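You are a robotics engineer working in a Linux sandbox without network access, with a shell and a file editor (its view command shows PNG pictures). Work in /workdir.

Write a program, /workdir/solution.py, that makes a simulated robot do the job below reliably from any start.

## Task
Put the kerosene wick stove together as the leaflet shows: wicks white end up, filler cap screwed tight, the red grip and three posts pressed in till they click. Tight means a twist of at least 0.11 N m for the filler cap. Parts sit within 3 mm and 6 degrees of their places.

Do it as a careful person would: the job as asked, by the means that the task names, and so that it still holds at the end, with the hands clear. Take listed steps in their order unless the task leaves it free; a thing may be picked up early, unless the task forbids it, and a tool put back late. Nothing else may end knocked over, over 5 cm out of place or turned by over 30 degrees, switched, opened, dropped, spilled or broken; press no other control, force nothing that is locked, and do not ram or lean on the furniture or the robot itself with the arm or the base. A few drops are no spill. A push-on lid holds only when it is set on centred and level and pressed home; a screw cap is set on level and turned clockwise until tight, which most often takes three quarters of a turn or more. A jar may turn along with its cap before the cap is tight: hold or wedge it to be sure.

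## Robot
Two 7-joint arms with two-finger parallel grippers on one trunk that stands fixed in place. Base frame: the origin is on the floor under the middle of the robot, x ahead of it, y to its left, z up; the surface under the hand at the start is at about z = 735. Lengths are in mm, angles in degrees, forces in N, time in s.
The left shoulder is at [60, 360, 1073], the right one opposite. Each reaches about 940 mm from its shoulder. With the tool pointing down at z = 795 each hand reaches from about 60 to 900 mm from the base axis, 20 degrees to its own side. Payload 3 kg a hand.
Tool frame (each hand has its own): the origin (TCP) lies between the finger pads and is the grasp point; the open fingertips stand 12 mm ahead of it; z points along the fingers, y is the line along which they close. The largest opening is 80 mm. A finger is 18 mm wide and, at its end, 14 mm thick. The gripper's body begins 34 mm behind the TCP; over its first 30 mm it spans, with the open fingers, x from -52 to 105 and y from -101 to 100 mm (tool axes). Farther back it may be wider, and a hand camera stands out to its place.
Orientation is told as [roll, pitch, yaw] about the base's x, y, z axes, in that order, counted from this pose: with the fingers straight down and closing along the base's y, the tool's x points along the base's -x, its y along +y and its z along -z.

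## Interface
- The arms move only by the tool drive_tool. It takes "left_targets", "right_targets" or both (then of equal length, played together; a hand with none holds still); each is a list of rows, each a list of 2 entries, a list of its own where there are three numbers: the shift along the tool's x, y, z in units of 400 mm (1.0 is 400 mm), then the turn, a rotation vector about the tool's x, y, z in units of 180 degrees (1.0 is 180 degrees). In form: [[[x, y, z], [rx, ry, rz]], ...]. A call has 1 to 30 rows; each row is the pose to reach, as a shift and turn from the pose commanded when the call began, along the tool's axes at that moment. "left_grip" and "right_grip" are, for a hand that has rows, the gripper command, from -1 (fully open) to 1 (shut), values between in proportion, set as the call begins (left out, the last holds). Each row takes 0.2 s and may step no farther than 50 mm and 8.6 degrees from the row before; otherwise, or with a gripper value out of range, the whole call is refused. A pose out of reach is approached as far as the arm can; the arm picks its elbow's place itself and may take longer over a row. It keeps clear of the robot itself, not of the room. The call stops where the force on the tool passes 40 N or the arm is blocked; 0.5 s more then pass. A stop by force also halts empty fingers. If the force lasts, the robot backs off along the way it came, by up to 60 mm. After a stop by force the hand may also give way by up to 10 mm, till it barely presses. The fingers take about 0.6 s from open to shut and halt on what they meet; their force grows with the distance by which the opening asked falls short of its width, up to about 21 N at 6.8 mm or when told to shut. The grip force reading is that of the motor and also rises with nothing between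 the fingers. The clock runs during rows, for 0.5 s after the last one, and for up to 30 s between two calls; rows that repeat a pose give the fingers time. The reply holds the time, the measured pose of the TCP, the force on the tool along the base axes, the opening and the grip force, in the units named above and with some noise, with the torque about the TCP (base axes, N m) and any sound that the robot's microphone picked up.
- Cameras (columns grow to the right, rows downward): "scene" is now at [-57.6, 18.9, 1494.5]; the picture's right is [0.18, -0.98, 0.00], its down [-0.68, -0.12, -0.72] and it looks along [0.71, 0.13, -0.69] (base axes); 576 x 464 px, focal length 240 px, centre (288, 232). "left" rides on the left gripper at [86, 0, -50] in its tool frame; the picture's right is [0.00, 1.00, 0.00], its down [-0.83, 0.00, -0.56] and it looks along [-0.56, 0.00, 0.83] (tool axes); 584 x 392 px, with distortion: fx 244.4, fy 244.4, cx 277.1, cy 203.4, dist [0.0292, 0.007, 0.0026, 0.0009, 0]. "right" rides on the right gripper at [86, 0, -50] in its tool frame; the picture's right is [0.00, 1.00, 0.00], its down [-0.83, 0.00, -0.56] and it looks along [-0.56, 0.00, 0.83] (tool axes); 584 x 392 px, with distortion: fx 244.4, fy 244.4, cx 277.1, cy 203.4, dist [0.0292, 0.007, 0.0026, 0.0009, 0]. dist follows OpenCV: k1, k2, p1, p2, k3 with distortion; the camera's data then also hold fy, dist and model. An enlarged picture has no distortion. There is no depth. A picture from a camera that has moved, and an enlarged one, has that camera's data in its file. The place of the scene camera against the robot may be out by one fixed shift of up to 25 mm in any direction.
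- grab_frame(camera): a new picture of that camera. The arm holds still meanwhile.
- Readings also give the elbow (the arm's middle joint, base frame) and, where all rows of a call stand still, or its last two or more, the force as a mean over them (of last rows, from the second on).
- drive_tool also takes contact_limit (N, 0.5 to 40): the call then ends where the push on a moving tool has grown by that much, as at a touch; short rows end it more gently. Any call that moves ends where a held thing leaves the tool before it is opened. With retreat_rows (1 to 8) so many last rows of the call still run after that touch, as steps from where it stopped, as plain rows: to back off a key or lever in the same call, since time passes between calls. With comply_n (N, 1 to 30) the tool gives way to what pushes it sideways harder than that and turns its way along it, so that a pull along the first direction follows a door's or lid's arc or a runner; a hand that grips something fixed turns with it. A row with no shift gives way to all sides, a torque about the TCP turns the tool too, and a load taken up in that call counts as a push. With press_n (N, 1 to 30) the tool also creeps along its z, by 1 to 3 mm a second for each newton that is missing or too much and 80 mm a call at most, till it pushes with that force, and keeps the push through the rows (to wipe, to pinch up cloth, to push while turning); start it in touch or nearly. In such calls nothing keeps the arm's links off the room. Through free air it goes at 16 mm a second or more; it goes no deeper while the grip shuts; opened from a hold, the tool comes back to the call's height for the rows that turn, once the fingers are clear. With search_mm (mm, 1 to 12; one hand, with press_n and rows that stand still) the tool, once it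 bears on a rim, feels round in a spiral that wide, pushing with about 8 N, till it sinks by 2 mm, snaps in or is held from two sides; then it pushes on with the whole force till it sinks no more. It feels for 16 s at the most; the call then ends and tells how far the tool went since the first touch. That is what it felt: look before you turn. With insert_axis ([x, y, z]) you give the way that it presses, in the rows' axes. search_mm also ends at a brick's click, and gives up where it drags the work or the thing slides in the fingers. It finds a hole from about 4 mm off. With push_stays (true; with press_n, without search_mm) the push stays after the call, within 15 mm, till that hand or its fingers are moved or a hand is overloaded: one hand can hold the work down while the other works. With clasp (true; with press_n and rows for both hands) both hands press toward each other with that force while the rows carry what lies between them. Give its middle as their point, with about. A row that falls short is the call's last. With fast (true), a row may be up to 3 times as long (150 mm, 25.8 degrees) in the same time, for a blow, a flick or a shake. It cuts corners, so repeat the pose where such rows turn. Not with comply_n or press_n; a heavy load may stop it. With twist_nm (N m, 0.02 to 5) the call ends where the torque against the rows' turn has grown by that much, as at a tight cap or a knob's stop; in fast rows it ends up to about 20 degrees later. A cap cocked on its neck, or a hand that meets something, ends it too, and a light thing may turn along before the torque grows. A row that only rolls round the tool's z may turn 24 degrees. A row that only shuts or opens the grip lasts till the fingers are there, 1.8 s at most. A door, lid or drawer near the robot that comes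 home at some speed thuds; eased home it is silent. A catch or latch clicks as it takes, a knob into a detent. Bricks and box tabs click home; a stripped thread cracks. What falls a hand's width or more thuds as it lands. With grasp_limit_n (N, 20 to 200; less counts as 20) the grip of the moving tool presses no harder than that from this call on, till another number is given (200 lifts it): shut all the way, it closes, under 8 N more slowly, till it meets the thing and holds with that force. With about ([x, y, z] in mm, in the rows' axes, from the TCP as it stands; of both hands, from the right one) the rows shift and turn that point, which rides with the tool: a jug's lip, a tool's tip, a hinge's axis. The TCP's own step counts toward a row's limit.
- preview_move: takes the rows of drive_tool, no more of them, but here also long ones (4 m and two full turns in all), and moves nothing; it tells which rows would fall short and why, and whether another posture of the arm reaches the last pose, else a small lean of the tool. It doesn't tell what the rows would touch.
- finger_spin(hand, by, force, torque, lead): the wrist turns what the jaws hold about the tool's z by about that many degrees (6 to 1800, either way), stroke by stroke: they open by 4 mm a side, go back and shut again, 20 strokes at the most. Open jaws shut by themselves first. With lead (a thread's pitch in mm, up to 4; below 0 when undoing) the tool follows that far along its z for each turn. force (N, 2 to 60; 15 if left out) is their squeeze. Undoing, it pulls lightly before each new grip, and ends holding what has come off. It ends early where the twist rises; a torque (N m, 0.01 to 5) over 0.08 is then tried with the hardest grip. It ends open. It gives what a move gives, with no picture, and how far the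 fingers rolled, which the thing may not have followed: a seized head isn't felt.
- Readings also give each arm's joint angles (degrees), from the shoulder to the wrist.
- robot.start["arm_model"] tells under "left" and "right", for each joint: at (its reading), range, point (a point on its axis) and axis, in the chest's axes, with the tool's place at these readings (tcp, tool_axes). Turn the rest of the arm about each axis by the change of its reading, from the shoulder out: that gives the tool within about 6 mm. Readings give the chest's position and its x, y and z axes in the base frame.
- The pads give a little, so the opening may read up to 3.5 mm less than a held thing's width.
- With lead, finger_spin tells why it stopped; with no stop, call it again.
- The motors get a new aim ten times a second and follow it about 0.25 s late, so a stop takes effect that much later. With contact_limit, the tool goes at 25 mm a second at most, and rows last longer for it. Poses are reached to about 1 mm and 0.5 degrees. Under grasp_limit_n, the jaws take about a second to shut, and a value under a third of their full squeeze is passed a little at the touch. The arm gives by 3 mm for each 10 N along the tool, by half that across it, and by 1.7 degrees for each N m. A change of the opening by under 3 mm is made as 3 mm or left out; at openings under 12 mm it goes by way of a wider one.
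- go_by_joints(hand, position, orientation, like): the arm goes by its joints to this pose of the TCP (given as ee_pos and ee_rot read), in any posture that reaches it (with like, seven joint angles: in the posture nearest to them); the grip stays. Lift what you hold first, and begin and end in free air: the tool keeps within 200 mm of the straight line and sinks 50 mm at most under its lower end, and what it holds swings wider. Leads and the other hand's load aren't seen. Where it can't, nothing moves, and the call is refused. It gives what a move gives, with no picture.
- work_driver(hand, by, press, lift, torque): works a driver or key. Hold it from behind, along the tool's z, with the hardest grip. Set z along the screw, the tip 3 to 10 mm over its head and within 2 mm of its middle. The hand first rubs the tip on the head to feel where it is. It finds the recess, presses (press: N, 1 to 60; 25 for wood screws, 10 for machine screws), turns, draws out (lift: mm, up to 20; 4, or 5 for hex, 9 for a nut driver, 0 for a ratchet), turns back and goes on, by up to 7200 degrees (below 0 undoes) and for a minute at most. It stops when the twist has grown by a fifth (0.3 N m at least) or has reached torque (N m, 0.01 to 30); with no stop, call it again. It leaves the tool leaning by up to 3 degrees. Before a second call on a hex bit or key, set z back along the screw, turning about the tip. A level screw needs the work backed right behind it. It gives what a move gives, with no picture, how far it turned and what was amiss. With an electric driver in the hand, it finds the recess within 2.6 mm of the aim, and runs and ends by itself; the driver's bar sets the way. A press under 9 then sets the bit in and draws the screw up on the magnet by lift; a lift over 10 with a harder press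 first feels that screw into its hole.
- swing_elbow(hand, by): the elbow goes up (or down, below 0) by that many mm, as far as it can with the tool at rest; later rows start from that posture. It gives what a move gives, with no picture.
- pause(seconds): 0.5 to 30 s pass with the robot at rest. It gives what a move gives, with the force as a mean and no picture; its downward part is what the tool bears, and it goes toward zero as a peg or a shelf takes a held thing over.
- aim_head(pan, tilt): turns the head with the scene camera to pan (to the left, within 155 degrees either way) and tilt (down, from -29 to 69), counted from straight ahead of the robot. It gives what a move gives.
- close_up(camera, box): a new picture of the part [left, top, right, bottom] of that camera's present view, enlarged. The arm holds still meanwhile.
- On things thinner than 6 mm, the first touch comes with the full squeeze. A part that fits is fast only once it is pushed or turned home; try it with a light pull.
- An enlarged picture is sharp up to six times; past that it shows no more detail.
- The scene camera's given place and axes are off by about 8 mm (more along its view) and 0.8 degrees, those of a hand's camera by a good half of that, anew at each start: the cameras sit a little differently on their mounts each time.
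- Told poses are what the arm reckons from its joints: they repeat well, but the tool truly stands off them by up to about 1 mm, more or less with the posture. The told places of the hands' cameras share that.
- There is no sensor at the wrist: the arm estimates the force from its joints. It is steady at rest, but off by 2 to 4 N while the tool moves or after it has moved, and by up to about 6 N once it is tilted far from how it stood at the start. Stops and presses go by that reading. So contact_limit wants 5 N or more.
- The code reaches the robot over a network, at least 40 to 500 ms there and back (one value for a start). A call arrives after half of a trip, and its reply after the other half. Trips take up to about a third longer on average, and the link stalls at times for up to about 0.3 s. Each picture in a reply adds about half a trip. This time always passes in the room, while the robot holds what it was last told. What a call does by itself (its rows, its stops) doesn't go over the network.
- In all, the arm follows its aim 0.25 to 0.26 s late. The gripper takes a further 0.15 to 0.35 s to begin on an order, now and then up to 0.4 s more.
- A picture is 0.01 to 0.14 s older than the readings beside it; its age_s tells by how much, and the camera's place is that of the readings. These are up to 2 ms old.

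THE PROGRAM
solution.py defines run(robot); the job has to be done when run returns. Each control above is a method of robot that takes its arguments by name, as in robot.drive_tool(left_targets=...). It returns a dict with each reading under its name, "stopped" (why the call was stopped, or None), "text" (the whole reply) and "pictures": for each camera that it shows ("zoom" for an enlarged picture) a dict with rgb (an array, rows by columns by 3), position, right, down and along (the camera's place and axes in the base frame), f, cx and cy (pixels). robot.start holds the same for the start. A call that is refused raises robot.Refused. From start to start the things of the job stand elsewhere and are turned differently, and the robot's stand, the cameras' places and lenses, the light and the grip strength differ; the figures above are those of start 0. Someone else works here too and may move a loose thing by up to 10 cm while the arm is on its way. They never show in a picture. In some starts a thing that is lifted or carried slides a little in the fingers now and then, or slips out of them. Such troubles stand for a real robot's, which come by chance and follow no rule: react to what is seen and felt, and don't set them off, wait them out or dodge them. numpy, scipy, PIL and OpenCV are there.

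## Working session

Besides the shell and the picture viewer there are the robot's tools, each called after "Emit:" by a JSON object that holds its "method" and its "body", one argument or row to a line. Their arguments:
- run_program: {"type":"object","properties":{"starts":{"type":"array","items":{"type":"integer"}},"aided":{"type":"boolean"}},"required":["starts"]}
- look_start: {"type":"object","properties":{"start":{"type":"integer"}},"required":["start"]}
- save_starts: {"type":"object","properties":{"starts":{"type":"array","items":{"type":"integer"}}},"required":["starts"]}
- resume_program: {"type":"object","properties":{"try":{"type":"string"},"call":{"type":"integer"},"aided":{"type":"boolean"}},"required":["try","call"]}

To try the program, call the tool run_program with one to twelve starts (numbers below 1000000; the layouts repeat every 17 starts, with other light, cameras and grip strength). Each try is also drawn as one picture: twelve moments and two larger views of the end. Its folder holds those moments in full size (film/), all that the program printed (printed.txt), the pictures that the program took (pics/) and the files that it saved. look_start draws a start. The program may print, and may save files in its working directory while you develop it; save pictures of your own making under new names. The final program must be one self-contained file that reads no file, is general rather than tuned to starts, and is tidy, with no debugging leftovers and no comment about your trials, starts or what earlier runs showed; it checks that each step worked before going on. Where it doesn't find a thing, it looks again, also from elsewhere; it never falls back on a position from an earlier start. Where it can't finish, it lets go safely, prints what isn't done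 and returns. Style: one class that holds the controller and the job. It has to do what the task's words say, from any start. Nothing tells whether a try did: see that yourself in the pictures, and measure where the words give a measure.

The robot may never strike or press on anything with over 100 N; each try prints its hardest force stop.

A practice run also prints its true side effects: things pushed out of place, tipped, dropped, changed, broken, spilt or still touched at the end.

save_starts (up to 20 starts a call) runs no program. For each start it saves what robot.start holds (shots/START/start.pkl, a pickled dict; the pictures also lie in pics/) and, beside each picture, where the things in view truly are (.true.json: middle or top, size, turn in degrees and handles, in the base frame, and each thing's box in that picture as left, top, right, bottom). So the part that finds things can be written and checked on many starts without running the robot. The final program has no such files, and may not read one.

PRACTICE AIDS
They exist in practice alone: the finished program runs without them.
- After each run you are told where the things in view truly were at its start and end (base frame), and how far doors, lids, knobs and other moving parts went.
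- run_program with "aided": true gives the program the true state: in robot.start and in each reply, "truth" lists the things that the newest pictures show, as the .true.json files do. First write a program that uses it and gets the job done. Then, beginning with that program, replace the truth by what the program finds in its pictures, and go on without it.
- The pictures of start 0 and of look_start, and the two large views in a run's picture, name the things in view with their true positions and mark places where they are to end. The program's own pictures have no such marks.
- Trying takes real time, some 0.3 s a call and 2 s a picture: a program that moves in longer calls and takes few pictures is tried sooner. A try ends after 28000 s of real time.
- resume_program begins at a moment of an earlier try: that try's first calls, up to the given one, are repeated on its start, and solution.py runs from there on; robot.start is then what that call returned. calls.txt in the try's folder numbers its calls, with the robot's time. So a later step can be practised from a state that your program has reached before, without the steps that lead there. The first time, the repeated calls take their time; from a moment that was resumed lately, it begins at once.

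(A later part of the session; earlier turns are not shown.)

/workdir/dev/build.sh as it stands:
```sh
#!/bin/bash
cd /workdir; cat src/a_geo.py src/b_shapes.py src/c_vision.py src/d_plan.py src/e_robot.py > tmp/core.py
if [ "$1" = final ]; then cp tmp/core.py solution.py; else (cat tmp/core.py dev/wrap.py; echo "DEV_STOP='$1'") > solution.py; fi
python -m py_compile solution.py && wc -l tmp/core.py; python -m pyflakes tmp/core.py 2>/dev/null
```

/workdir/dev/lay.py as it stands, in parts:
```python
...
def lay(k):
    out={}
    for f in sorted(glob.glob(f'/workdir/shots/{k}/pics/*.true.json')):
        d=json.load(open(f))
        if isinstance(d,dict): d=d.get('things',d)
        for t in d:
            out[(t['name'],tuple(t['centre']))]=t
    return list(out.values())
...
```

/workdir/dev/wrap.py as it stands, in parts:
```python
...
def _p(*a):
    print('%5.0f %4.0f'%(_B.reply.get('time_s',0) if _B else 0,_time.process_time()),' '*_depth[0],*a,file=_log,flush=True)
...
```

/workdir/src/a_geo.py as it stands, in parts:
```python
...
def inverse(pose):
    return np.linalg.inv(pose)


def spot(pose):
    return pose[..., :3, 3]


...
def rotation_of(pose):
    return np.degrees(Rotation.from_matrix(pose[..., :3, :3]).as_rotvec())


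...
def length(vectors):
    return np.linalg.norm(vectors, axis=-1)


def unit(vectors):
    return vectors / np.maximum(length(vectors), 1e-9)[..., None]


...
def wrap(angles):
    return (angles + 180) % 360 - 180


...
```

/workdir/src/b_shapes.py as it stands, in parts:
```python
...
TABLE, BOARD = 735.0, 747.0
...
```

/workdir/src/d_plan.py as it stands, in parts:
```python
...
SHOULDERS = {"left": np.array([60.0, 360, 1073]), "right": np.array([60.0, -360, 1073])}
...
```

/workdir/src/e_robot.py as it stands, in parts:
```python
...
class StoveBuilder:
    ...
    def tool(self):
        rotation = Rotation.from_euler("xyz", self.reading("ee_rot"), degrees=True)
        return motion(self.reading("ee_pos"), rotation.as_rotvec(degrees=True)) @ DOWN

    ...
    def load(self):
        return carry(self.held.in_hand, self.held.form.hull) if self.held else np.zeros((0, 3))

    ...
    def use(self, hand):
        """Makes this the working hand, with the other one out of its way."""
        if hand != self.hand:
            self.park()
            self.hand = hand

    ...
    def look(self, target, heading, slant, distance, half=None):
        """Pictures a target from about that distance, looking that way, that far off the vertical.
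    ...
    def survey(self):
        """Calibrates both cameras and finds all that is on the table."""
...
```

```bash
cd /workdir; head -c 29000 src/e_robot.py
```

```text
# -------------------------------------------------------------------------------- the job

PARKED = {"left": motion((430, 500, 1050)) @ DOWN, "right": motion((430, -480, 1050)) @ DOWN}
FASTENED = ("red grip", "filler cap", "post")


class StoveBuilder:
    """Drives the arms and does the job. A step that goes wrong raises RuntimeError."""

    def __init__(self, robot):
        self.robot, self.reply, self.heard = robot, robot.start, ""
        self.random = np.random.default_rng(0)
        self.lenses, self.mounts = {}, {}
        for self.hand in ("right", "left"):
            self.lenses[self.hand] = self.view_of(robot.start["pictures"][self.hand])
            self.lenses[self.hand].place = inverse(self.tool()) @ self.lenses[self.hand].told
            self.mounts[self.hand] = np.eye(4)
        self.stove = self.goal = self.held = None
        self.fixtures, self.loose, self.fitted, self.shunned = [], [], [], []
        self.lost = [make(kind, None) for kind, seats in SEATS.items() for _ in seats]
        self.seats = {kind: list(seats) for kind, seats in SEATS.items()}

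    # ---- moving

    def call(self, control, **arguments):
        self.reply = getattr(self.robot, control)(**arguments)
        self.heard += self.reply["text"]

    def reading(self, name):
        return np.array(self.reply[f"{self.hand}_{name}"], float)

    def tool(self):
        rotation = Rotation.from_euler("xyz", self.reading("ee_rot"), degrees=True)
        return motion(self.reading("ee_pos"), rotation.as_rotvec(degrees=True)) @ DOWN

    def rows(self, poses):
        steps = inverse(self.tool()) @ poses
        rows = np.stack([spot(steps) / 400, rotation_of(steps) / 180], 1)
        return {f"{self.hand}_targets": rows.tolist()}

    def drive(self, poses, opening=None, **options):
        """Runs the working hand through the poses, or till it is stopped."""
        if opening is not None:
            options[f"{self.hand}_grip"] = float(np.clip(1 - opening / 40, -1, 1))
        while len(poses):
            turned = length(rotation_of(inverse(self.tool()) @ poses[:30]))
            count = int(np.cumprod(turned < 160).sum())
            self.call("drive_tool", **self.rows(poses[:count]), **options)
            if self.held and not self.holds(self.held.kind):
                part, self.held = self.held, None
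                part.pose = self.tool() @ part.in_hand
                self.lose(part)
                raise RuntimeError(f"the {part.kind} slipped out of the fingers")
            if self.reply["stopped"] or length(spot(self.tool()) - spot(poses[count - 1])) > 7:
                return
            poses = poses[count:]

    def travel(self, poses, opening=None):
        """Drives through free air and makes sure of the arrival."""
        self.drive(poses, opening)
        for _ in range(3):
            miss = inverse(self.tool()) @ poses[-1]
            if self.reply["stopped"] or length(spot(miss)) > 25 or length(rotation_of(miss)) > 15:
                break
            if length(spot(miss)) < 3 and length(rotation_of(miss)) < 1.5:
                return
            self.call("pause", seconds=0.5)
            self.drive(paced(partial(line, self.tool(), poses[-1])))
        self.shunned.append((self.hand, poses[-1], 5))
        raise RuntimeError(self.reply["stopped"] or f"the {self.hand} arm fell short")

    def set_fingers(self, opening):
        self.drive(self.tool()[None], opening)

    def holds(self, kind):
        width = HOLDS[kind][0]
        return max(width - 4.5, 0.45 * width) < self.reading("opening") < width + 3

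    def load(self):
        return carry(self.held.in_hand, self.held.form.hull) if self.held else np.zeros((0, 3))

    def above(self, room, pose, opening, least=0):
        """The pose raised till the hand is clear of all around it, and by the least given."""
        height = safe_height(room, self.hand, pose[None], opening, self.load())[0]
        return rise(max(height - spot(pose)[2], least)) @ pose

    def glide(self, room, goal, opening=None):
        """Goes up, across and down to the goal, no higher than the room asks for."""
        start, widths = self.tool(), {int(self.reading("opening")), int(opening or 0)} - {0}
        way = sweep(self.hand, start, goal, np.linspace(0, 1, 120))
        floor = max(safe_height(room, self.hand, way, w, self.load()).max() for w in widths or [0])
        across = partial(sweep, self.hand, start, goal, floor=floor)
        first, last = across(np.array([0.0, 1.0]))
        if spot(first)[2] > spot(start)[2] + 3:
            self.travel(paced(partial(line, start, first), 25))
        self.travel(np.concatenate([paced(across), paced(partial(line, last, goal))]), opening)

    def lower(self, goal):
        """Goes straight down to the goal or a touch; tells how far above the goal that ended."""
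        top = rise(spot(self.tool())[2] - spot(goal)[2]) @ goal
        miss = inverse(self.tool()) @ top
        if length(spot(miss)) > 2 or length(rotation_of(miss)) > 1:
            self.travel(paced(partial(line, self.tool(), top)))
        for _ in range(2):
            gap = spot(self.tool())[2] - spot(goal)[2]
            heights = np.r_[np.arange(0, 18, 3), np.arange(18, 400, 10)]
            self.drive(rise(heights[heights < max(gap - 2, 1)][::-1]) @ goal, contact_limit=7)
            gap = spot(self.tool())[2] - spot(goal)[2]
            if gap < 4 or self.reading("ft_force")[2] > 5:
                break
        return gap

    def press(self, force, **options):
        down = -self.tool()[2, :3]
        self.drive(np.array([self.tool()] * 8), press_n=force, insert_axis=down.tolist(), **options)

    def use(self, hand):
        """Makes this the working hand, with the other one out of its way."""
        if hand != self.hand:
            self.park()
            self.hand = hand

    def park(self):
        if length(spot(self.tool()) - spot(PARKED[self.hand])) > 10:
            self.glide(self.room(), PARKED[self.hand])

    # ---- seeing

    def things(self):
        return [thing for thing in [self.stove, *self.fixtures, *self.loose]
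                if thing and not among(thing, self.lost)]

    def room(self, without=(), plus=()):
        """The height maps of what is known. A lost part might stand anywhere."""
        room = room_of([thing for thing in self.things() if not among(thing, without)] + [*plus])
        if self.lost:
            tallest = BOARD + max(thing.form.height for thing in self.lost)
            room = {margin: np.maximum(heights, tallest) for margin, heights in room.items()}
        return room

    def lose(self, thing):
        self.loose = [part for part in self.loose if part is not thing]
        self.lost.append(thing)

    def view_of(self, picture):
        axes = Rotation.from_matrix(np.c_[picture["right"], picture["down"], picture["along"]])
        image = cv2.GaussianBlur(np.asarray(picture["rgb"], np.float32), (0, 0), 0.7)
        return SimpleNamespace(
            hand=self.hand, told=motion(picture["position"], axes.as_rotvec(degrees=True)),
            focal=float(picture["f"]), centre=np.float32([picture["cx"], picture["cy"]]) - 0.5,
            image=image, field=edge_field(image), brightness=np.median(image[..., 1]),
            range=np.pad(np.full(np.subtract(image.shape[:2], 6), 1500, np.float32), 3))

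    def picture(self, target=None, half=None):
        """A view from the working hand: all of it, or a half width (mm) round a target."""
        lens, tool = self.lenses[self.hand], self.tool()
        size = np.array(lens.range.shape[::-1]) / 2
        centre, halves = size, size - 0.5
        if half:
            local = carry(inverse(tool @ lens.place), target[None])[0]
            halves = halves * min(half * lens.focal / local[2] / size[0], 1)
            centre = np.clip(pixels(lens, local), halves + 0.1, 2 * size - halves - 0.1)
        self.call("close_up", camera=self.hand, box=np.r_[centre - halves, centre + halves].tolist())
        view = self.view_of(self.reply["pictures"]["zoom"])
        view.camera = view.told @ self.mounts[self.hand]
        for points in (part for side in (1, -1) for part in finger(self.reading("opening"), side)):
            local = carry(inverse(view.camera) @ self.tool(), points)
            corners = cv2.convexHull(np.round(pixels(view, local)).astype(np.int32))
            cv2.fillConvexPoly(view.range, corners, float(local[:, 2].min()))
            cv2.polylines(view.range, [corners], True, float(local[:, 2].min()), 7)
        return view

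    def look(self, target, heading, slant, distance, half=None):
        """Pictures a target from about that distance, looking that way, that far off the vertical.

        Gives a list of one view, or of none if the hand can't get to any such place.
        """
        room, opening = self.room(), self.reading("opening") if self.held else 80
        yaw, pitch, off, scale = grid(range(0, 360, 10), range(-30, 31, 10), (-8, 4, 16),
                                      (0.85, 1, 1.2)).T
        poses = turn(Z, yaw) @ turn(Y, pitch) @ DOWN
        cameras = poses @ self.lenses[self.hand].place
        sights = axis_of(cameras @ turn(X, off))
        poses = motion(target - sights * (distance * scale)[:, None] - spot(cameras)) @ poses
        costs = (angle(sights, polar(np.tan(np.radians(slant)), heading, -1)) + np.abs(pitch) / 5
                 + np.abs(off - 4) / 5 + 40 * np.abs(scale - 1))
        fit = ((length(wrist(self.hand, poses)) < REACH - 8) & (np.abs(roll(self.hand, poses)) < 145)
               & (angle(axis_of(poses), flange(self.hand, poses)) > 30))
        poses = poses[fit][np.argsort(costs[fit])[:200]]
        poses = poses[safe_height(room, self.hand, poses, int(opening), self.load())
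                      < spot(poses)[:, 2]]
        for pose in poses[:12:3]:
            if self.in_reach([pose]):
                self.glide(room, pose, None if self.held else opening)
                view = self.picture(target, half)
                if self.held:
                    self.held.pose = self.tool() @ self.held.in_hand
                return [hide(view, [self.held]) if self.held else view]
        return []

    def in_reach(self, stops):
        """Asks the robot whether the working hand can pass through these poses in turn."""
        stops = [self.tool(), *stops]
        poses = [sweep(self.hand, a, b, np.arange(1, 6) / 5) for a, b in zip(stops, stops[1:])]
        try:
            answer = self.robot.preview_move(**self.rows(np.concatenate(poses)))
        except self.robot.Refused:
            return False
        return "fall short" not in answer["text"]

    def calibrate(self, thing, target, viewpoints):
        """Finds how the working hand's camera truly sits, from views all round a known thing."""
        views, first = [], []
        for view in (view for where in viewpoints for view in self.look(target, *where)):
            seen = make(thing.kind, thing.pose)
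            for span, step, yaws in ((22, 2, [0]), (2, 0.7, range(-3, 4))):
                x, y, yaw = grid(spread(-span, span, step), spread(-span, span, step), yaws).T
                poses = motion(np.c_[x, y, 0 * x]) @ seen.pose @ turn(Z, yaw)
                seen.pose = poses[np.argmax(edge_share(seen.form, poses, [view], step / 2.5))]
            adjust([seen], [doubt(seen, (5, 5, 5), (1, 1, 2))], [view], [], (2, 1.2, 0.8))
            if evidence(seen, [view])[0] > 0.45:
                views.append(view)
                first.append((0, view, match(seen, view, [], 0.8)))
        if len(views) < 3:
            raise RuntimeError(f"the {thing.kind} can't be seen well")
        adjust([thing], [standing(thing, 20)], views, [], (0.8, 1.2, 0.9, 0.8), self.mounts, first)
        return views

    def find_landmark(self, kind, hand, expected, span):
        """Finds the tank or the racks roughly, with a camera that isn't calibrated yet."""
        self.use(hand)
        places = grid(spread(-span, span, 5), spread(-span, span, 5), [0]) + expected
        for aside, heading in ((0, 0), (120, 0), (-120, 0), (0, 40), (0, -40)):
            views = self.look(expected + aside * Y, heading, 30, 400)
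            for pose in candidates(SHAPES[kind], places, [0], views, 3, self.random):
                thing = make(kind, pose)
                adjust([thing], [doubt(thing, (5, 5, 5), (1, 1, 3))], views, [], (2, 1.2))
                share, seen = evidence(thing, views)
                if share > 0.5 and seen > 0.4:
                    return make(kind, motion([*spot(thing.pose)[:2], BOARD])
                                @ turn(Z, bearing(thing.pose[:, 0])))
        raise RuntimeError(f"the {kind} can't be found")

    def survey(self):
        """Calibrates both cameras and finds all that is on the table."""
        self.hand = "right"
        self.stove = tank = self.find_landmark("tank", "left", np.array([850, 130, BOARD]), 250)
        self.fixtures = [make("bench", motion(spot(tank.pose) - 62 * X))]
        views = self.calibrate(tank, spot(tank.pose) + 60 * Z, [
            (0, 35, 340, 170), (0, 35, 210, 150), (-80, 30, 260, 150), (80, 30, 260, 150),
            (-160, 15, 240, 150)])
        views += self.sweep_bench(["left"], 0, 20)
        racks = self.find_landmark("racks", "right", spot(self.fixtures[0].pose) + RACKS, 140)
        views += self.calibrate(racks, spot(racks.pose) + (20, 0, 15), [
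            (0, 10, 330, 260), (0, 35, 240, 260), (-85, 22, 270, 260), (85, 22, 270, 260),
            (170, 15, 280, 260)])
        self.fixtures = [racks, make("bench", racks.pose @ motion(-RACKS))]
        views += self.sweep_bench(["right"], 0, 20)
        self.recognise(views)
        things = [tank, racks, *self.loose]
        doubts = [standing(thing, 5) if is_upright(thing) else doubt(thing, (2, 2, 2), (5, 5, 5))
                  for thing in things]
        adjust(things, doubts, views, things, (1.5, 1), self.mounts)
        self.fixtures[1].pose = racks.pose @ motion(-RACKS)
        self.find_lost(views)

    def sweep_bench(self, hands, heading, slant):
        views = []
        for hand in [self.hand] if self.held else hands:
            self.use(hand)
            for y in (360, 200, 40) if hand == "left" else (-90, -240, -390):
                views += self.look(spot(self.fixtures[-1].pose) + (-50, y, 0), heading, slant, 340)
        return views

    def find_lost(self, views=()):
        """Looks for all that is lost: round where it was, and then everywhere from new sides."""
        views, hands = list(views), sorted(SHOULDERS, key=lambda hand: hand != self.hand)
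        for turn_of_search in range(6):
            if not self.lost:
                return
            last = self.lost[0].pose
            if last is not None and turn_of_search in (0, 1, 4):
                place = np.array([*spot(last)[:2], BOARD + 20])
                if not self.held:
                    self.use(min(hands, key=lambda h: length(place - SHOULDERS[h])
                                 - 120 * (h == self.hand)))
                sides = [(0, 12), (-75, 25), (75, 25)] if turn_of_search != 1 else [
                    (0, 40), (180, 12), (-130, 20), (130, 20)]
                for heading, slant in sides:
                    views += self.look(place, heading, slant, 300)
            else:
                place = None
                views = views[-12:] + self.sweep_bench(
                    hands, *[(50, 25), (-50, 25), (0, 5), (0, 40)][turn_of_search % 4])
            self.check_loose(views[-3:])
            self.recognise(views, place)
        if self.lost:
            raise LookupError(f"the {self.lost[0].kind} can't be found")

    def recognise(self, views, near=None):
        """Searches the views for the lost things, near a place or all over the table."""
        views = [hide(view, [t for t in self.things() if t.kind != "bench"]) for view in views]
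        centre, halves = spot(self.fixtures[-1].pose) - 20 * X, (215, 560)
        if near is not None:
            centre, halves = near, (190, 190)
        for kind in sorted({thing.kind for thing in self.lost}, key=lambda k: -len(SHAPES[k].skin)):
            for tilts in ([0], [20, 45, 70, 90, 180] if SHAPES[kind].paint else [90]):
                wanted = [thing for thing in self.lost if thing.kind == kind]
                if not wanted:
                    break
                form = wanted[0].form
                grounds = ground_points(self.things(), centre, halves, 3 + form.radius / 20)
                if kind in ("red grip", "filler cap", "spreader"):
                    tilts = [0, 45, 90, 180]
                found = [SimpleNamespace(kind=kind, form=form, pose=pose) for pose in candidates(
                    form, grounds, tilts, views, len(wanted) + 2, self.random)]
                for thing in found:
                    adjust([thing], [doubt(thing, (3, 3, 3), (8, 8, 8))], views, [], (1.5, 1))
                for thing in sorted(found, key=lambda thing: -belief(thing, views)):
                    if wanted and belief(thing, views) > 0.45 and not any(
                            overlap(thing, other) for other in self.loose):
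                        self.restore(wanted.pop(), thing.pose)
                        views = [hide(view, [thing]) for view in views]

    def restore(self, thing, pose):
        thing.pose = pose
        self.lost = [other for other in self.lost if other is not thing]
        if is_upright(thing):
            thing.pose = levelled(thing)
        if thing is not self.stove:
            self.loose.append(thing)

    def check_loose(self, views):
        """Notices loose parts that are no longer where they were."""
        for part in self.loose:
            share, seen = evidence(part, views, self.things() + [self.held] * bool(self.held), 2)
            if seen > 0.5 and share < 0.3:
                self.lose(part)

    def refit(self, thing, view):
        """Corrects a thing's pose from a close view and tells the correction."""
        before, others = thing.pose, self.things() + [self.held] * bool(self.held)
        known = standing(thing, 3) if thing is self.stove else doubt(thing, (2, 2, 0.3), (1, 1, 8))
        adjust([thing], [known], [view], others, (3, 1.5, 0.8))
        share, seen = evidence(thing, [view], others, 0.5)
        if share < 0.45 or seen < 0.08:
            thing.pose = before
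            self.lose(thing)
            raise RuntimeError(f"the {thing.kind} isn't where it was expected")
        return thing.pose @ inverse(before)

    def refit_held(self, view):
        """Finds out how the part sits between the fingers now."""
        part, tool = self.held, self.tool()
        part.pose = tool @ part.in_hand
        known = doubt(part, (0.5, 0.3, 0.5), (0.5, 2, 0.5), tool)
        adjust([part], [known], [view], [], (2.5, 1.2, 0.7))
        part.in_hand = inverse(tool) @ part.pose
        return evidence(part, [view], (), 0.5)[0]

    # ---- planning

    def seat_poses(self, kind, stove):
        return np.concatenate([spun(SHAPES[kind], stove @ motion(seat)) for seat in self.seats[kind]])

    def plan(self, room, parts, targets, extra=0.0, budget=60.0):
        """The best move of one of the parts, or of the held one, to one of the target poses."""
        if self.held:
            grasp = SimpleNamespace(pose=inverse(self.held.in_hand), cost=0, least=0,
                                    opening=HOLDS[self.held.kind][0] + 12)
            move = cheapest(room, [self.hand], [grasp], None, targets, self.shunned, extra, budget)
            owners = parts
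        else:
            sources = [spun(part.form, part.pose) for part in parts]
            owners = [part for part, poses in zip(parts, sources) for _ in poses]
            move = cheapest(room, SHOULDERS, grasps_for(parts[0].kind), np.concatenate(sources),
                            targets, self.shunned, extra, budget)
        if move:
            move.part, move.to_seat = owners[move.source], True
        return move

    def plan_aside(self, parts, stove, ghosts=(), budget=60.0):
        """The best move to a free spot from which the part can get to its seat later on."""
        form, kind = parts[0].form, parts[0].kind
        room, seats = self.room(plus=ghosts), self.seat_poses(kind, stove)
        spots = [spun(form, pose) for pose in free_spots(room, form, middle(parts[0]))]
        onward = [cheapest(room, SHOULDERS, grasps_for(kind), poses, seats, [], budget=20)
                  for poses in spots]
        extra = [(move.cost if move else 40) + rank / 10
                 for rank, move in enumerate(onward) for _ in spots[rank]]
        move = spots and self.plan(self.room(), parts, np.concatenate(spots), np.array(extra), budget)
        if move:
            move.to_seat = False
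        return move or None

    def plan_next(self, kind):
        """Plans how to get a part to its seat: at once, by way of a free spot, or after
        moving something else away."""
        room, seats = self.room(), self.seat_poses(kind, self.stove.pose)
        parts = [self.held] if self.held else [part for part in self.loose if part.kind == kind]
        for group in ([part for part in parts if not is_upright(part)], parts):
            if not group:
                continue
            move = self.plan(room, group, seats)
            if not move or move.cost > 11:
                budget = move.cost - 8 if move else 39
                move = self.plan_aside(group, self.stove.pose, budget=budget) or move
            if move:
                return move
        others = [part for part in self.loose if part.kind != kind and not self.held]
        for other in sorted(others, key=lambda other: min(gap_between(other, p) for p in parts))[:4]:
            ghosts = [make("drum", part.pose) for part in parts]
            if move := self.plan_aside([other], self.stove.pose, ghosts):
                return move
        raise RuntimeError(f"there is no way to get the {kind} to its place")

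    def checked(self, planner):
        """Asks the planner till the robot agrees that the arm can follow the move."""
        for _ in range(25):
            move = planner()
            if not move:
                break
            self.use(move.hand)
            ends = [pose for pose in (move.pick, move.put) if pose is not None]
            stops = [stop for pose in ends for stop in (rise(60) @ pose, pose, rise(60) @ pose)]
            if self.in_reach(stops[:-1]):
                return move
            failed = ends[-1] if self.in_reach(stops[:2]) else ends[0]
            self.shunned.append((move.hand, failed, 15))
        raise RuntimeError("no move is within reach")

    # ---- working

    def approach(self, thing, pose, opening, room=None):
        """Looks at a thing from over a pose of the tool, corrects that pose, and goes down to it."""
        room = room or self.room()
        self.glide(room, self.above(room, pose, opening, 45), opening)
        view = self.picture()
        correction = self.refit(thing, view)
        self.check_loose([view])
        if self.lost:
            raise RuntimeError(f"the {self.lost[0].kind} has moved")
        pose = correction @ pose
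        if not np.isfinite(tool_costs(self.room(), self.hand, pose[None], opening, slack=True)[0]):
            raise RuntimeError(f"there is no room for the hand at the {thing.kind}")
        if self.lower(pose) > 2.5:
            self.shunned.append((self.hand, pose, 5))
            raise RuntimeError(f"the hand met something at the {thing.kind}")
        return pose

    def leave(self, opening):
        """Lets go, rises and looks back."""
        self.held = None
        self.set_fingers(opening)
        clear = self.above(self.room(), self.tool(), opening, 45)
        self.travel(paced(partial(line, self.tool(), clear), 20))
        return self.picture()

    def pick(self, move):
        part, opening = move.part, move.grasp.opening
        pose = self.approach(part, move.pick, opening)
        miss = spot(inverse(self.tool()) @ pose) * (1, 0, 1)
        self.set_fingers(0)
        if not self.holds(part.kind):
            self.set_fingers(opening)
            self.shunned.append((self.hand, pose, 5))
            self.lose(part)
            raise RuntimeError(f"the fingers missed the {part.kind}")
        part.in_hand, part.misses = motion(miss) @ inverse(move.grasp.pose), 0
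        self.held, self.loose = part, [other for other in self.loose if other is not part]

    def put(self, move):
        part, opening, room, target = self.held, move.grasp.opening, self.room(), move.target
        self.glide(room, self.above(room, target @ inverse(part.in_hand), opening))
        view = self.picture()
        self.refit_held(view)
        if move.to_seat:
            target = self.refit(self.stove, view) @ target
        self.check_loose([view])
        if self.lost:
            raise RuntimeError(f"the {self.lost[0].kind} has moved")
        pose = target @ inverse(part.in_hand)
        if not np.isfinite(tool_costs(self.room(), self.hand, pose[None], opening, slack=True)[0]):
            raise RuntimeError(f"there is no room to set the {part.kind} down")
        self.heard = ""
        gap = self.lower(rise(-1.5) @ pose) - 1.5
        if gap > 4.5 and move.to_seat:
            self.press(8, search_mm=4)
            gap = spot(self.tool())[2] - spot(pose)[2]
        if gap > 4.5:
            self.shunned.append((self.hand, pose, 4))
            raise RuntimeError(f"the {part.kind} doesn't go down")
        part.pose, part.fast = target, "snap" in self.heard
        self.loose.append(part)
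        self.refit(part, self.leave(opening))

    def seat_under(self, part):
        """The open seat that a part sits in, if any."""
        local = inverse(self.stove.pose) @ part.pose
        for seat in self.seats[part.kind]:
            miss = spot(local @ rise(part.form.height / 3)) - part.form.height / 3 * Z - seat
            turned = abs(wrap(3 * bearing(local[:, 0]))) / 3 if part.form.period else 0
            if length(miss[:2]) < 2.8 and abs(miss[2]) < 4.8 and angle(axis_of(local), Z) + turned < 6:
                return seat
        return None

    def accept(self, part, seat):
        """From now on the part counts as a piece of the stove."""
        self.seats[part.kind] = [other for other in self.seats[part.kind] if other is not seat]
        self.loose = [other for other in self.loose if other is not part]
        if part.kind == "filler cap":
            seat = seat - 4.5 * Z
        self.fitted.append((part.kind, seat))
        self.stove.form = shape([self.stove.form, shifted(part.form, seat)], period=360)

    def fasten(self, part, seat):
        """Screws the cap tight, or presses the grip or a post in till it clicks."""
        room, poses = self.room(), spun(part.form, self.stove.pose @ motion(seat))
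        move = self.checked(lambda: cheapest(room, SHOULDERS, fastening_grasps(part.kind), None,
                                             poses, self.shunned))
        pose = self.approach(self.stove, move.put, move.grasp.opening)
        self.heard = ""
        if part.kind == "filler cap":
            for by in (720, 360, 360, 360, 360):
                self.call("finger_spin", hand=self.hand, by=by, force=20, torque=0.18, lead=1.5)
                part.fast = "rose to the torque" in self.heard
                if part.fast:
                    break
                sunk = spot(pose)[2] - spot(self.tool())[2]
                self.drive(rise([max(sunk - 3.2, 0)]) @ self.tool())
        else:
            self.set_fingers(0)
            for force in (24, 30):
                if "snap" not in self.heard:
                    self.press(force)
            part.fast = "snap" in self.heard
        if part.kind == "red grip":
            self.drive(rise([6]) @ self.tool())
        view = self.leave(max(move.grasp.opening, int(self.reading("opening"))))
        if not part.fast:
            raise RuntimeError(f"the {part.kind} isn't fast")
        self.accept(part, seat)
        self.refit(self.stove, view)

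    def choose_goal(self):
        """A place on the board for the stove that both arms reach, with little in the way."""
        racks, bench = self.fixtures
        places = carry(bench.pose, grid(range(-58, 63, 6), range(-48, 49, 8), [0]))
        far = {hand: length((places - shoulder)[:, :2]) for hand, shoulder in SHOULDERS.items()}
        costs = (0.4 * np.maximum(far["left"] - 690, 0) + 0.25 * np.maximum(far["right"] - 750, 0)
                 + 0.03 * length(places - spot(self.stove.pose)))
        for k, place in enumerate(places):
            costs[k] += 1000 * (self.gap_to_track(racks, place) < 6)
            for part in self.loose:
                gap = self.gap_to_track(part, place)
                costs[k] += (4 + part.form.radius / 4) * (gap < 10) + 2 * ramp(gap, 30, 10)
        return places[np.argmin(costs)]

    def gap_to_track(self, thing
```

```bash
cd /workdir; tail -c +29001 src/e_robot.py
```

```text
, goal):
        """How near the stove comes to a thing when it slides to the goal."""
        track = np.linspace(spot(self.stove.pose), goal, 12)[2:, None, :2]
        return length(carry(thing.pose, thing.form.hull)[:, :2] - track).min() - 106

    def bring_stove_near(self):
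        """Moves one thing out of the stove's way or, if there is none, slides it to its goal."""
        shift = self.goal - spot(self.stove.pose)
        in_way = [part for part in self.loose if self.gap_to_track(part, self.goal) < 10]
        if in_way or self.held:
            ghosts = [make("tank", motion(share * shift) @ self.stove.pose) for share in (0.5, 1)]
            moves = (self.plan_aside([part], ghosts[-1].pose, ghosts)
                     for part in ([self.held] if self.held else in_way))
            self.carry_out(self.checked(lambda: next(filter(None, moves), None)))
            return
        kind, offset = next((fit for fit in self.fitted if fit[0] == "filler cap"),
                            ("neck", NECK + 49 * Z))
        passing = [make(part.kind, motion(-share * shift) @ part.pose)
                   for part in self.loose for share in np.arange(1, 7) / 6 if part.form.height > 60]
        room, poses = self.room(plus=passing), spun(SHAPES[kind], self.stove.pose @ motion(offset))
        move = self.checked(lambda: cheapest(room, SHOULDERS, grasps_for(kind), None, poses,
                                             self.shunned))
        self.approach(self.stove, move.put, move.grasp.opening)
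        self.set_fingers(0)
        start = self.tool()
        if self.holds(kind):
            self.drive(paced(partial(line, start, motion(shift) @ start), 12), contact_limit=20)
            self.stove.pose = motion((spot(self.tool()) - spot(start)) * (1, 1, 0)) @ self.stove.pose
        self.refit(self.stove, self.leave(move.grasp.opening))
        if length(self.goal - spot(self.stove.pose)) > 30:
            raise RuntimeError("the stove doesn't slide")

    def carry_out(self, move):
        if not self.held:
            self.pick(move)
        self.put(move)

    def step(self, kind):
        """Does the next thing that is needed to fit the parts of a kind."""
        if self.lost:
            self.find_lost()
            return
        for part in [part for part in self.loose if part.kind == kind]:
            seat = self.seat_under(part)
            if seat is not None:
                if kind in FASTENED and not getattr(part, "fast", False):
                    self.fasten(part, seat)
                else:
                    self.accept(part, seat)
                self.shunned = []
                return
        if length(self.goal - spot(self.stove.pose)) > 30:
            self.bring_stove_near()
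        else:
            self.carry_out(self.checked(lambda: self.plan_next(kind)))

    def assemble(self):
        self.survey()
        self.goal = self.choose_goal()
        for kind, seats in SEATS.items():
            trouble = None
            for _ in range(14 + 6 * len(seats)):
                if self.seats[kind]:
                    try:
                        self.step(kind)
                    except (RuntimeError, self.robot.Refused) as setback:
                        trouble = setback
            if self.seats[kind]:
                raise RuntimeError(trouble or f"the {kind} doesn't get to its place")

    def let_go(self):
        """Sets down whatever is still in the hand, and takes both hands away."""
        if self.held:
            with suppress(RuntimeError, self.robot.Refused):
                self.put(self.checked(lambda: self.plan_aside([self.held], self.stove.pose)))
        if self.held:
            with suppress(RuntimeError, self.robot.Refused):
                self.lower(rise(TABLE - spot(self.tool())[2]) @ self.tool())
                self.leave(HOLDS[self.held.kind][0] + 12)
        for self.hand in sorted(SHOULDERS, key=lambda hand: hand != self.hand):
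            with suppress(RuntimeError, self.robot.Refused):
                self.park()

    def run(self):
        try:
            self.assemble()
            print("The stove is put together.")
        except (RuntimeError, LookupError, self.robot.Refused) as trouble:
            print(f"Stopped: {trouble}. Not fitted:",
                  ", ".join(f"{len(seats)} x {kind}" for kind, seats in self.seats.items() if seats))
        self.let_go()


def run(robot):
    StoveBuilder(robot).run()
```

```bash
cd /workdir; python - <<'E'
import pickle
f=open('runs/016_start6/views.pkl','rb')
d=pickle.load(f); print(d['reply'], {k:v for k,v in d['pic'].items() if k!='rgb'}, d['pic']['rgb'].shape)
E
cat runs/016_start6/calls.txt | cut -c1-200
python - <<'E'
import re
p='/workdir/src/e_robot.py'; s=open(p).read()
s=s.replace("""        self.reply = getattr(self.robot, control)(**arguments)
""","""        self.reply = {**self.reply, **getattr(self.robot, control)(**arguments)}
""")
open(p,'w').write(s)
E
dev/build.sh "_B.survey()"
```

```text
{'stopped': None, '1.02 times; it has an f, cx and cy of its own': ''} {'position': array([ 649. ,  130. , 1092.6]), 'right': array([5.0e-04, 1.0e+00, 1.8e-03]), 'down': array([ 0.8275, -0.0014,  0.5614]), 'along': array([ 0.5614,  0.0013, -0.8275]), 'f': 249.6, 'cx': 279.6, 'cy': 203.8, 'age_s': 0.025} (391, 584, 3)
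1 4.1 s drive_tool
2 4.6 s preview_move
3 8.4 s drive_tool
4 8.8 s close_up
1427 tmp/core.py
```

Emit:
{"method": "run_program", "body": {
  "starts": [6,12]
}}

```text
start 6: the program ran to its end; ended at 102 s after 62 calls; force stops 0; side effects: none; picture: runs/017_start6/film.png
truly, at the start (base frame, mm): wick tube middle [575.0, -104.0, 754.0], turned 159.0 degrees; wick tube middle [642.0, -129.0, 770.0], turned 3.0 degrees; wick tube middle [747.0, -68.0, 770.0], turned -9.0 degrees; wick tube middle [656.0, -74.0, 770.0], turned 102.0 degrees; wick tube middle [668.0, -315.0, 747.0], turned 53.0 degrees; wick tube middle [648.0, -170.0, 770.0], turned -69.0 degrees; narrow pierced sleeve middle [757.0, 330.0, 789.0], turned -90.0 degrees; wide pierced sleeve middle [837.0, -258.0, 792.0], turned -50.0 degrees; burner drum middle [834.0, -94.0, 801.0], turned -92.0 degrees; flame spreader middle [660.0, 325.0, 760.0], turned 87.0 degrees; pan support middle [631.0, 504.0, 757.0], turned 94.0 degrees; filler cap middle [628.0, 217.0, 756.0], turned 35.0 degrees; wick raiser grip middle [566.0, 165.0, 747.0], turned 82.0 degrees; stove post middle [677.0, -125.0, 814.0], turned -90.0 degrees; stove post middle [677.0, -170.0, 814.0], turned -90.0 degrees; stove post middle [677.0, -215.0, 814.0], turned -90.0 degrees
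truly, at the end (base frame, mm): wick tube middle [575.0, -104.0, 754.0], turned 159.0 degrees; wick tube middle [642.0, -129.0, 770.0], turned 3.0 degrees; wick tube middle [747.0, -68.0, 770.0], turned -9.0 degrees; wick tube middle [656.0, -74.0, 770.0], turned 102.0 degrees; wick tube middle [668.0, -315.0, 747.0], turned 53.0 degrees; wick tube middle [648.0, -170.0, 770.0], turned -69.0 degrees; narrow pierced sleeve middle [757.0, 330.0, 789.0], turned -90.0 degrees; wide pierced sleeve middle [837.0, -258.0, 792.0], turned -50.0 degrees; burner drum middle [834.0, -94.0, 801.0], turned -92.0 degrees; flame spreader middle [660.0, 325.0, 760.0], turned 87.0 degrees; pan support middle [631.0, 504.0, 757.0], turned 94.0 degrees; filler cap middle [628.0, 217.0, 756.0], turned 35.0 degrees; wick raiser grip middle [566.0, 165.0, 747.0], turned 82.0 degrees; stove post middle [677.0, -125.0, 814.0], turned -90.0 degrees; stove post middle [677.0, -170.0, 814.0], turned -90.0 degrees; stove post middle [677.0, -215.0, 814.0], turned -90.0 degrees

start 12: the program ran to its end; ended at 393 s after 184 calls; force stops 0; side effects: none; picture: runs/017_start12/film.png
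truly, at the start (base frame, mm): wick tube middle [664.0, -41.0, 770.0], turned -139.0 degrees; wick tube middle [549.0, -36.0, 741.0], turned -89.0 degrees; wick tube middle [548.0, 26.0, 741.0], turned -91.0 degrees; wick tube middle [682.0, -14.0, 770.0], turned -2.0 degrees; wick tube middle [739.0, -173.0, 770.0], turned 55.0 degrees; wick tube middle [701.0, -196.0, 770.0], turned -15.0 degrees; narrow pierced sleeve middle [732.0, 412.0, 789.0], turned 23.0 degrees; wide pierced sleeve middle [827.0, -271.0, 789.0], turned 70.0 degrees; burner drum middle [792.0, -25.0, 801.0], turned -90.0 degrees; flame spreader middle [612.0, 365.0, 760.0], turned -162.0 degrees; pan support middle [634.0, 561.0, 757.0], turned -89.0 degrees; filler cap middle [611.0, 231.0, 756.0], turned -179.0 degrees; wick raiser grip middle [560.0, 103.0, 747.0], turned 82.0 degrees; stove post middle [677.0, -75.0, 814.0], turned -90.0 degrees; stove post middle [677.0, -120.0, 814.0], turned -90.0 degrees; stove post middle [677.0, -165.0, 814.0], turned -90.0 degrees
truly, at the end (base frame, mm): wick tube middle [664.0, -41.0, 770.0], turned -139.0 degrees; wick tube middle [549.0, -36.0, 741.0], turned -89.0 degrees; wick tube middle [548.0, 26.0, 741.0], turned -91.0 degrees; wick tube middle [682.0, -14.0, 770.0], turned -2.0 degrees; wick tube middle [739.0, -173.0, 770.0], turned 55.0 degrees; wick tube middle [701.0, -196.0, 770.0], turned -15.0 degrees; narrow pierced sleeve middle [732.0, 412.0, 789.0], turned 23.0 degrees; wide pierced sleeve middle [827.0, -271.0, 789.0], turned 70.0 degrees; burner drum middle [792.0, -25.0, 801.0], turned -90.0 degrees; flame spreader middle [612.0, 365.0, 760.0], turned -162.0 degrees; pan support middle [634.0, 561.0, 757.0], turned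 -89.0 degrees; filler cap middle [611.0, 231.0, 756.0], turned -179.0 degrees; wick raiser grip middle [560.0, 103.0, 747.0], turned 82.0 degrees; stove post middle [677.0, -75.0, 814.0], turned -90.0 degrees; stove post middle [677.0, -120.0, 814.0], turned -90.0 degrees; stove post middle [677.0, -165.0, 814.0], turned -90.0 degrees
```

```bash
cd /workdir; cat runs/017_start6/log.txt | cut -c1-220; echo; cat runs/017_start12/log.txt | cut -c1-220; ls runs/017_start6; cat dev/lay.py dev/show.py
```

```text
    8    1   find_landmark [806.8 146.9 747.0|t0@0] yaw-0.1
   29    3    preview 5 left hand would fall short: row 5 (row 5: joint 7 at its end (1 is at the shoulder); short by 2.0 mm and 75.0 degrees; another posture of the arm reaches the last pose)
   29    3    preview 5 left hand would fall short: row 5 (row 5: joint 7 at its end (1 is at the shoulder); short by 2.0 mm and 72.0 degrees; another posture of the arm reaches the last pose)
   29    3    preview 5 left hand would fall short: row 5 (row 5: joint 7 at its end (1 is at the shoulder); short by 2.0 mm and 66.0 degrees; another posture of the arm reaches the last pose)
   29    3    preview 5 left hand would fall short: row 4, 5 (row 4: joint 7 at its end (1 is at the shoulder); short by 3.0 mm and 102.0 degrees; another posture of the arm reaches the last pose)
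   29    3   calibrate tank views4 [807.8 141.0 747.0|t0@-43] [-3.  -1.4 -4.5 -4.5 -4.6 -2.6]
   56    4   find_landmark [636.1 -109.5 747.0|t0@0] yaw-0.2
   84    5   calibrate racks views5 [627.8 -109.8 747.0|t0@-80] [-1.  -3.8  0.5  4.8  0.2  0.4]
  101    6   recognise #62 views15 nearNone lost['red grip', 'filler cap', 'wick', 'wick']
  101    7    restore drum [835.2 -94.5 745.6|t0@-178]
  101    9    restore wide sleeve [837.5 -258.5 745.2|t0@-31]
  101   11    restore pan support [631.3 504.6 746.5|t0@-50]
  101   12    restore narrow sleeve [756.3 329.8 747.0|t0@144]
  101   18    restore spreader [653.2 328.5 756.7|t170@179]
  101   20    restore post [677.3 -169.3 747.8|t0@-132]
  101   20    restore post [677.9 -125.0 747.7|t0@-171]
  101   53    restore post [918.5 -18.3 753.8|t89@91]
  101   58    restore filler cap [630.7 216.6 745.3|t8@149]
  101   61    restore red grip [567.1 164.9 751.3|t171@126]
  101   62    restore wick [649.5 -170.2 746.2|t2@161]
  101   62    restore wick [748.7 -67.7 747.1|t3@-155]
  101   62    restore wick [656.7 -74.2 748.6|t1@-11]
  101   62    restore wick [643.2 -129.0 748.2|t1@147]
  101   71    restore wick [676.3 -332.0 740.1|t71@113]
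  101   71    restore wick [561.5 -103.3 736.2|t41@-1]
  101   72  survey [array([-1.1, -4.6, -0.1,  3.8,  0.4, -0.8]), array([-3.3, -1.2, -4.6, -4.2, -3.8, -4. ])]
  101   72  END [('red grip', 1), ('filler cap', 1), ('wick', 6), ('narrow sleeve', 1), ('wide sleeve', 1), ('drum', 1), ('spreader', 1), ('post', 3), ('pan support', 1)] real 254 mem 271

    8    1   find_landmark [807.3 184.1 747.0|t0@0] yaw0.1
   30    2    preview 5 left hand would fall short: row 4, 5 (row 4: joint 7 at its end (1 is at the shoulder); short by 3.0 mm and 121.0 degrees; another posture of the arm reaches the last pose)
   30    2    preview 5 left hand would fall short: row 4, 5 (row 4: joint 7 at its end (1 is at the shoulder); short by 4.0 mm and 118.0 degrees; another posture of the arm reaches the last pose)
   30    2    preview 5 left hand would fall short: row 4, 5 (row 4: joint 7 at its end (1 is at the shoulder); short by 3.0 mm and 114.0 degrees; another posture of the arm reaches the last pose)
   30    2    preview 5 left hand would fall short: row 4, 5 (row 4: joint 7 at its end (1 is at the shoulder); short by 3.0 mm and 105.0 degrees; another posture of the arm reaches the last pose)
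   30    2   calibrate tank views4 [809.3 189.2 747.0|t0@161] [ 2.6 -1.4  3.9 -0.   2.7 -0.2]
   54    4   find_landmark [628.4 -58.5 747.0|t0@0] yaw0.1
   82    5   calibrate racks views5 [628.3 -59.8 747.0|t0@-56] [-2.   1.8  3.6 -2.4 -0.2 -2.1]
   99    5   recognise #60 views15 nearNone lost['red grip', 'filler cap', 'wick', 'wick']
   99    8    restore drum [793.5 -26.6 746.0|t0@171]
   99   10    restore wide sleeve [829.6 -266.7 738.7|t9@-82]
   99   12    restore pan support [633.4 560.3 746.0|t0@-92]
   99   14    restore narrow sleeve [732.4 411.4 746.7|t0@-156]
   99   21    restore spreader [612.2 364.4 746.9|t1@47]
   99   22    restore post [678.1 -75.6 747.2|t0@148]
   99   22    restore post [677.6 -119.8 746.9|t0@-96]
   99   55    restore post [924.0 6.6 749.0|t86@94]
   99   61    restore filler cap [613.1 229.8 762.0|t174@34]
   99   65    restore red grip [560.7 103.7 733.5|t7@-32]
   99   66    restore wick [740.4 -173.9 746.2|t1@131]
   99   66    restore wick [683.8 -15.2 748.0|t1@125]
   99   76    restore wick [574.6 -35.2 738.7|t90@-179]
   99   76    restore wick [574.1 25.4 739.3|t91@178]
  155   79   recognise #79 views18 nearNone lost['wick', 'wick']
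  155   80    restore wick [666.0 -41.5 747.6|t1@167]
  179   90    call #83 pause  [630.6 154.7 989.6] F[-1.6  1.5 -2.8] op80.1 
  202   91   recognise #101 views18 nearNone lost['wick']
  218  102   preview 5 right hand would fall short: row 5 (row 5: joint 7 at its end (1 is at the shoulder); short by 23.0 mm and 61.0 degrees; another posture of the arm reaches the last pose)
  257  103   recognise #124 views18 nearNone lost['wick']
  304  118   recognise #144 views18 nearNone lost['wick']
  347  131   recognise #164 views18 nearNone lost['wick']
  392  144   recognise #184 views18 nearNone lost['wick']
  392  158   !! survey LookupError("the wick can't be found")
  392  158  Traceback (most recent call last):
  File "solution.py", line 1501, in run
    try: eval(DEV_STOP)
         ~~~~^^^^^^^^^^
  File "<string>", line 1, in <module>
  File "solution.py", line 1453, in g
    try: r=f(self,*a,**k)
           ~^^^^^^^^^^^^^
  File "solution.py", line 1039, in survey
    self.find_lost(views)
    ~~~~~~~~~~~~~~^^^^^^^
  File "solution.py", line 1072, in find_lost
    raise LookupError(f"the {self.lost[0].kind} can't be found")
LookupError: the wick can't be found

  392  158  END [('red grip', 1), ('filler cap', 1), ('wick', 6), ('narrow sleeve', 1), ('wide sleeve', 1), ('drum', 1), ('spreader', 1), ('post', 3), ('pan support', 1)] real 852 mem 412
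calls.txt
film
film.png
log.txt
pics
printed.txt
solution.py
views.pkl
import json,glob,sys
def lay(k):
    out={}
    for f in sorted(glob.glob(f'/workdir/shots/{k}/pics/*.true.json')):
        d=json.load(open(f))
        if isinstance(d,dict): d=d.get('things',d)
        for t in d:
            out[(t['name'],tuple(t['centre']))]=t
    return list(out.values())
if __name__=='__main__':
    for k in map(int,sys.argv[1:]):
        print('layout',k)
        for t in sorted(lay(k),key=lambda t:t['name']): print('  ',t['name'],t['centre'],t.get('size'),t['yaw'],t['tilt'],t['foot_top_z'])
import sys,pickle,numpy as np,cv2
sys.path.insert(0,'/workdir/dev')
from lib import *
def sheet(ims,out,cols=2,scale=1.0):
    ims=[cv2.resize(i,None,fx=scale,fy=scale,interpolation=cv2.INTER_CUBIC) if scale!=1 else i for i in ims]
    h=max(i.shape[0] for i in ims); w=max(i.shape[1] for i in ims); rows=(len(ims)+cols-1)//cols
    m=np.zeros((h*rows,w*cols,3),np.uint8)
    for k,i in enumerate(ims): m[(k//cols)*h:(k//cols)*h+i.shape[0],(k%cols)*w:(k%cols)*w+i.shape[1]]=i
    cv2.imwrite(out,m[...,::-1])
def load(run): return pickle.load(open(run+'/log.pkl','rb'))
def lab(im,t):
    im=np.ascontiguousarray(im).copy(); cv2.putText(im,t,(3,14),cv2.FONT_HERSHEY_SIMPLEX,.5,(255,0,255),1); return im
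def rect(pic,o,u,v,ru,rv,s=3,grid=10):
    """resample a picture on the plane o+a*u+b*v"""
    a=np.arange(ru[0],ru[1],1/s); b=np.arange(rv[0],rv[1],1/s); A,B=np.meshgrid(a,b)
    P=np.asarray(o,float)+A.reshape(-1,1)*np.asarray(u,float)+B.reshape(-1,1)*np.asarray(v,float)
    uv=project(pic,P).astype(np.float32).reshape(*A.shape,2)
    im=cv2.remap(np.ascontiguousarray(pic['rgb']),uv[...,0]-.5,uv[...,1]-.5,cv2.INTER_CUBIC)
    if grid:
        ov=im.copy()
        for g in np.arange(np.ceil(ru[0]/grid)*grid,ru[1],grid):
            x=int(round((g-ru[0])*s)); cv2.line(ov,(x,0),(x,im.shape[0]),(0,255,255),1)
            if g%(2*grid)==0: cv2.putText(im,'%d'%g,(x+1,10),0,.35,(255,0,0),1);cv2.putText(ov,'%d'%g,(x+1,10),0,.35,(255,0,0),1)
        for g in np.arange(np.ceil(rv[0]/grid)*grid,rv[1],grid):
            y=int(round((g-rv[0])*s)); cv2.line(ov,(0,y),(im.shape[1],y),(0,255,255),1)
            if g%(2*grid)==0: cv2.putText(im,'%d'%g,(1,y-1),0,.35,(255,0,0),1);cv2.putText(ov,'%d'%g,(1,y-1),0,.35,(255,0,0),1)
        im=cv2.addWeighted(im,.75,ov,.25,0)
    return im
if __name__=='__main__':
    L=load(sys.argv[1]); idx=[int(a) for a in sys.argv[4:]] or range(len(L))
    sheet([lab(L[i]['pic']['rgb'],f"{i} {L[i]['tag']}") for i in idx],'tmp/a.png',int(sys.argv[2]),float(sys.argv[3]))
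```

```bash
cd /workdir; python - <<'E'
p='/workdir/src/e_robot.py'; s=open(p).read()
s=s.replace("""        steps = inverse(self.tool()) @ poses
        rows = np.stack([spot(steps) / 400, rotation_of(steps) / 180], 1)
""","""        steps = inverse(self.tool()) @ poses
        turns = rotation_of(steps)
        for before, this in zip(turns, turns[1:]):
            if length(this - before) > 180:
                this -= 360 * unit(this)
        rows = np.stack([spot(steps) / 400, turns / 180], 1)
""")
open(p,'w').write(s)
p='/workdir/dev/wrap.py'; s=open(p).read()
s=s.replace("def run(robot):","""def _collect():
    from lay import lay
    k=int(_os.getcwd().split('start')[-1])%17
    _B.recognise=lambda *a:None; _B.find_lost=lambda *a:None
    _B.survey()
    for t in sorted(lay(k),key=lambda t:t['centre'][1]):
        if (t['tilt']>3 and 'stove body' not in t['name'] and any(w in t['name'] for w in('wick t','grip','sleeve'))):
            place=np.array([*t['centre'][:2],BOARD+10.])
            _B.use(min(SHOULDERS,key=lambda h:length(place-SHOULDERS[h])-120*(h==_B.hand)))
            _p('study',t['name'],t['centre'],t['tilt'])
            for heading,slant in [(-90,28),(0,28),(90,28)]: _B.look(place,heading,slant,280,130)
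def run(robot):""")
open(p,'w').write(s)
E
python dev/lay.py 6; dev/build.sh "_collect()"
(for i in $(seq 1 120); do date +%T; top -b -n1 | head -12 | tail -9 | cut -c1-90; sleep 15; done > tmp/top.log 2>&1 &)
```

```text
layout 6
   burner drum [834.0, -94.0, 801.0] [131.0, 131.0, 108.0] -92.0 0 [747.0, 855.0]
   filler cap [628.0, 217.0, 756.0] [29.0, 29.0, 18.0] 35.0 0 [747.0, 764.0]
   flame spreader [660.0, 325.0, 760.0] [57.0, 57.0, 27.0] 87.0 0 [747.0, 774.0]
   narrow pierced sleeve [757.0, 330.0, 789.0] [52.0, 50.0, 84.0] -90.0 0 [747.0, 831.0]
   pan support [631.0, 504.0, 757.0] [177.0, 190.0, 23.0] 94.0 0 [746.0, 769.0]
   stove post [677.0, -125.0, 814.0] [14.0, 14.0, 134.0] -90.0 0 [747.0, 881.0]
   stove post [677.0, -170.0, 814.0] [14.0, 14.0, 134.0] -90.0 0 [747.0, 881.0]
   stove post [677.0, -215.0, 814.0] [14.0, 14.0, 134.0] -90.0 0 [747.0, 881.0]
   wick raiser grip [566.0, 165.0, 747.0] [24.0, 24.0, 20.0] 82.0 87 [731.0, 763.0]
   wick tube [575.0, -104.0, 754.0] [12.0, 12.0, 46.0] 159.0 46 [733.0, 776.0]
   wick tube [642.0, -129.0, 770.0] [12.0, 12.0, 46.0] 3.0 0 [747.0, 793.0]
   wick tube [747.0, -68.0, 770.0] [12.0, 12.0, 46.0] -9.0 0 [747.0, 793.0]
   wick tube [656.0, -74.0, 770.0] [12.0, 12.0, 46.0] 102.0 0 [747.0, 793.0]
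   wick tube [668.0, -315.0, 747.0] [12.0, 12.0, 46.0] 53.0 72 [732.0, 762.0]
   wick tube [648.0, -170.0, 770.0] [12.0, 12.0, 46.0] -69.0 0 [747.0, 793.0]
   wide pierced sleeve [837.0, -258.0, 792.0] [103.0, 103.0, 90.0] -50.0 0 [747.0, 837.0]
1431 tmp/core.py
```

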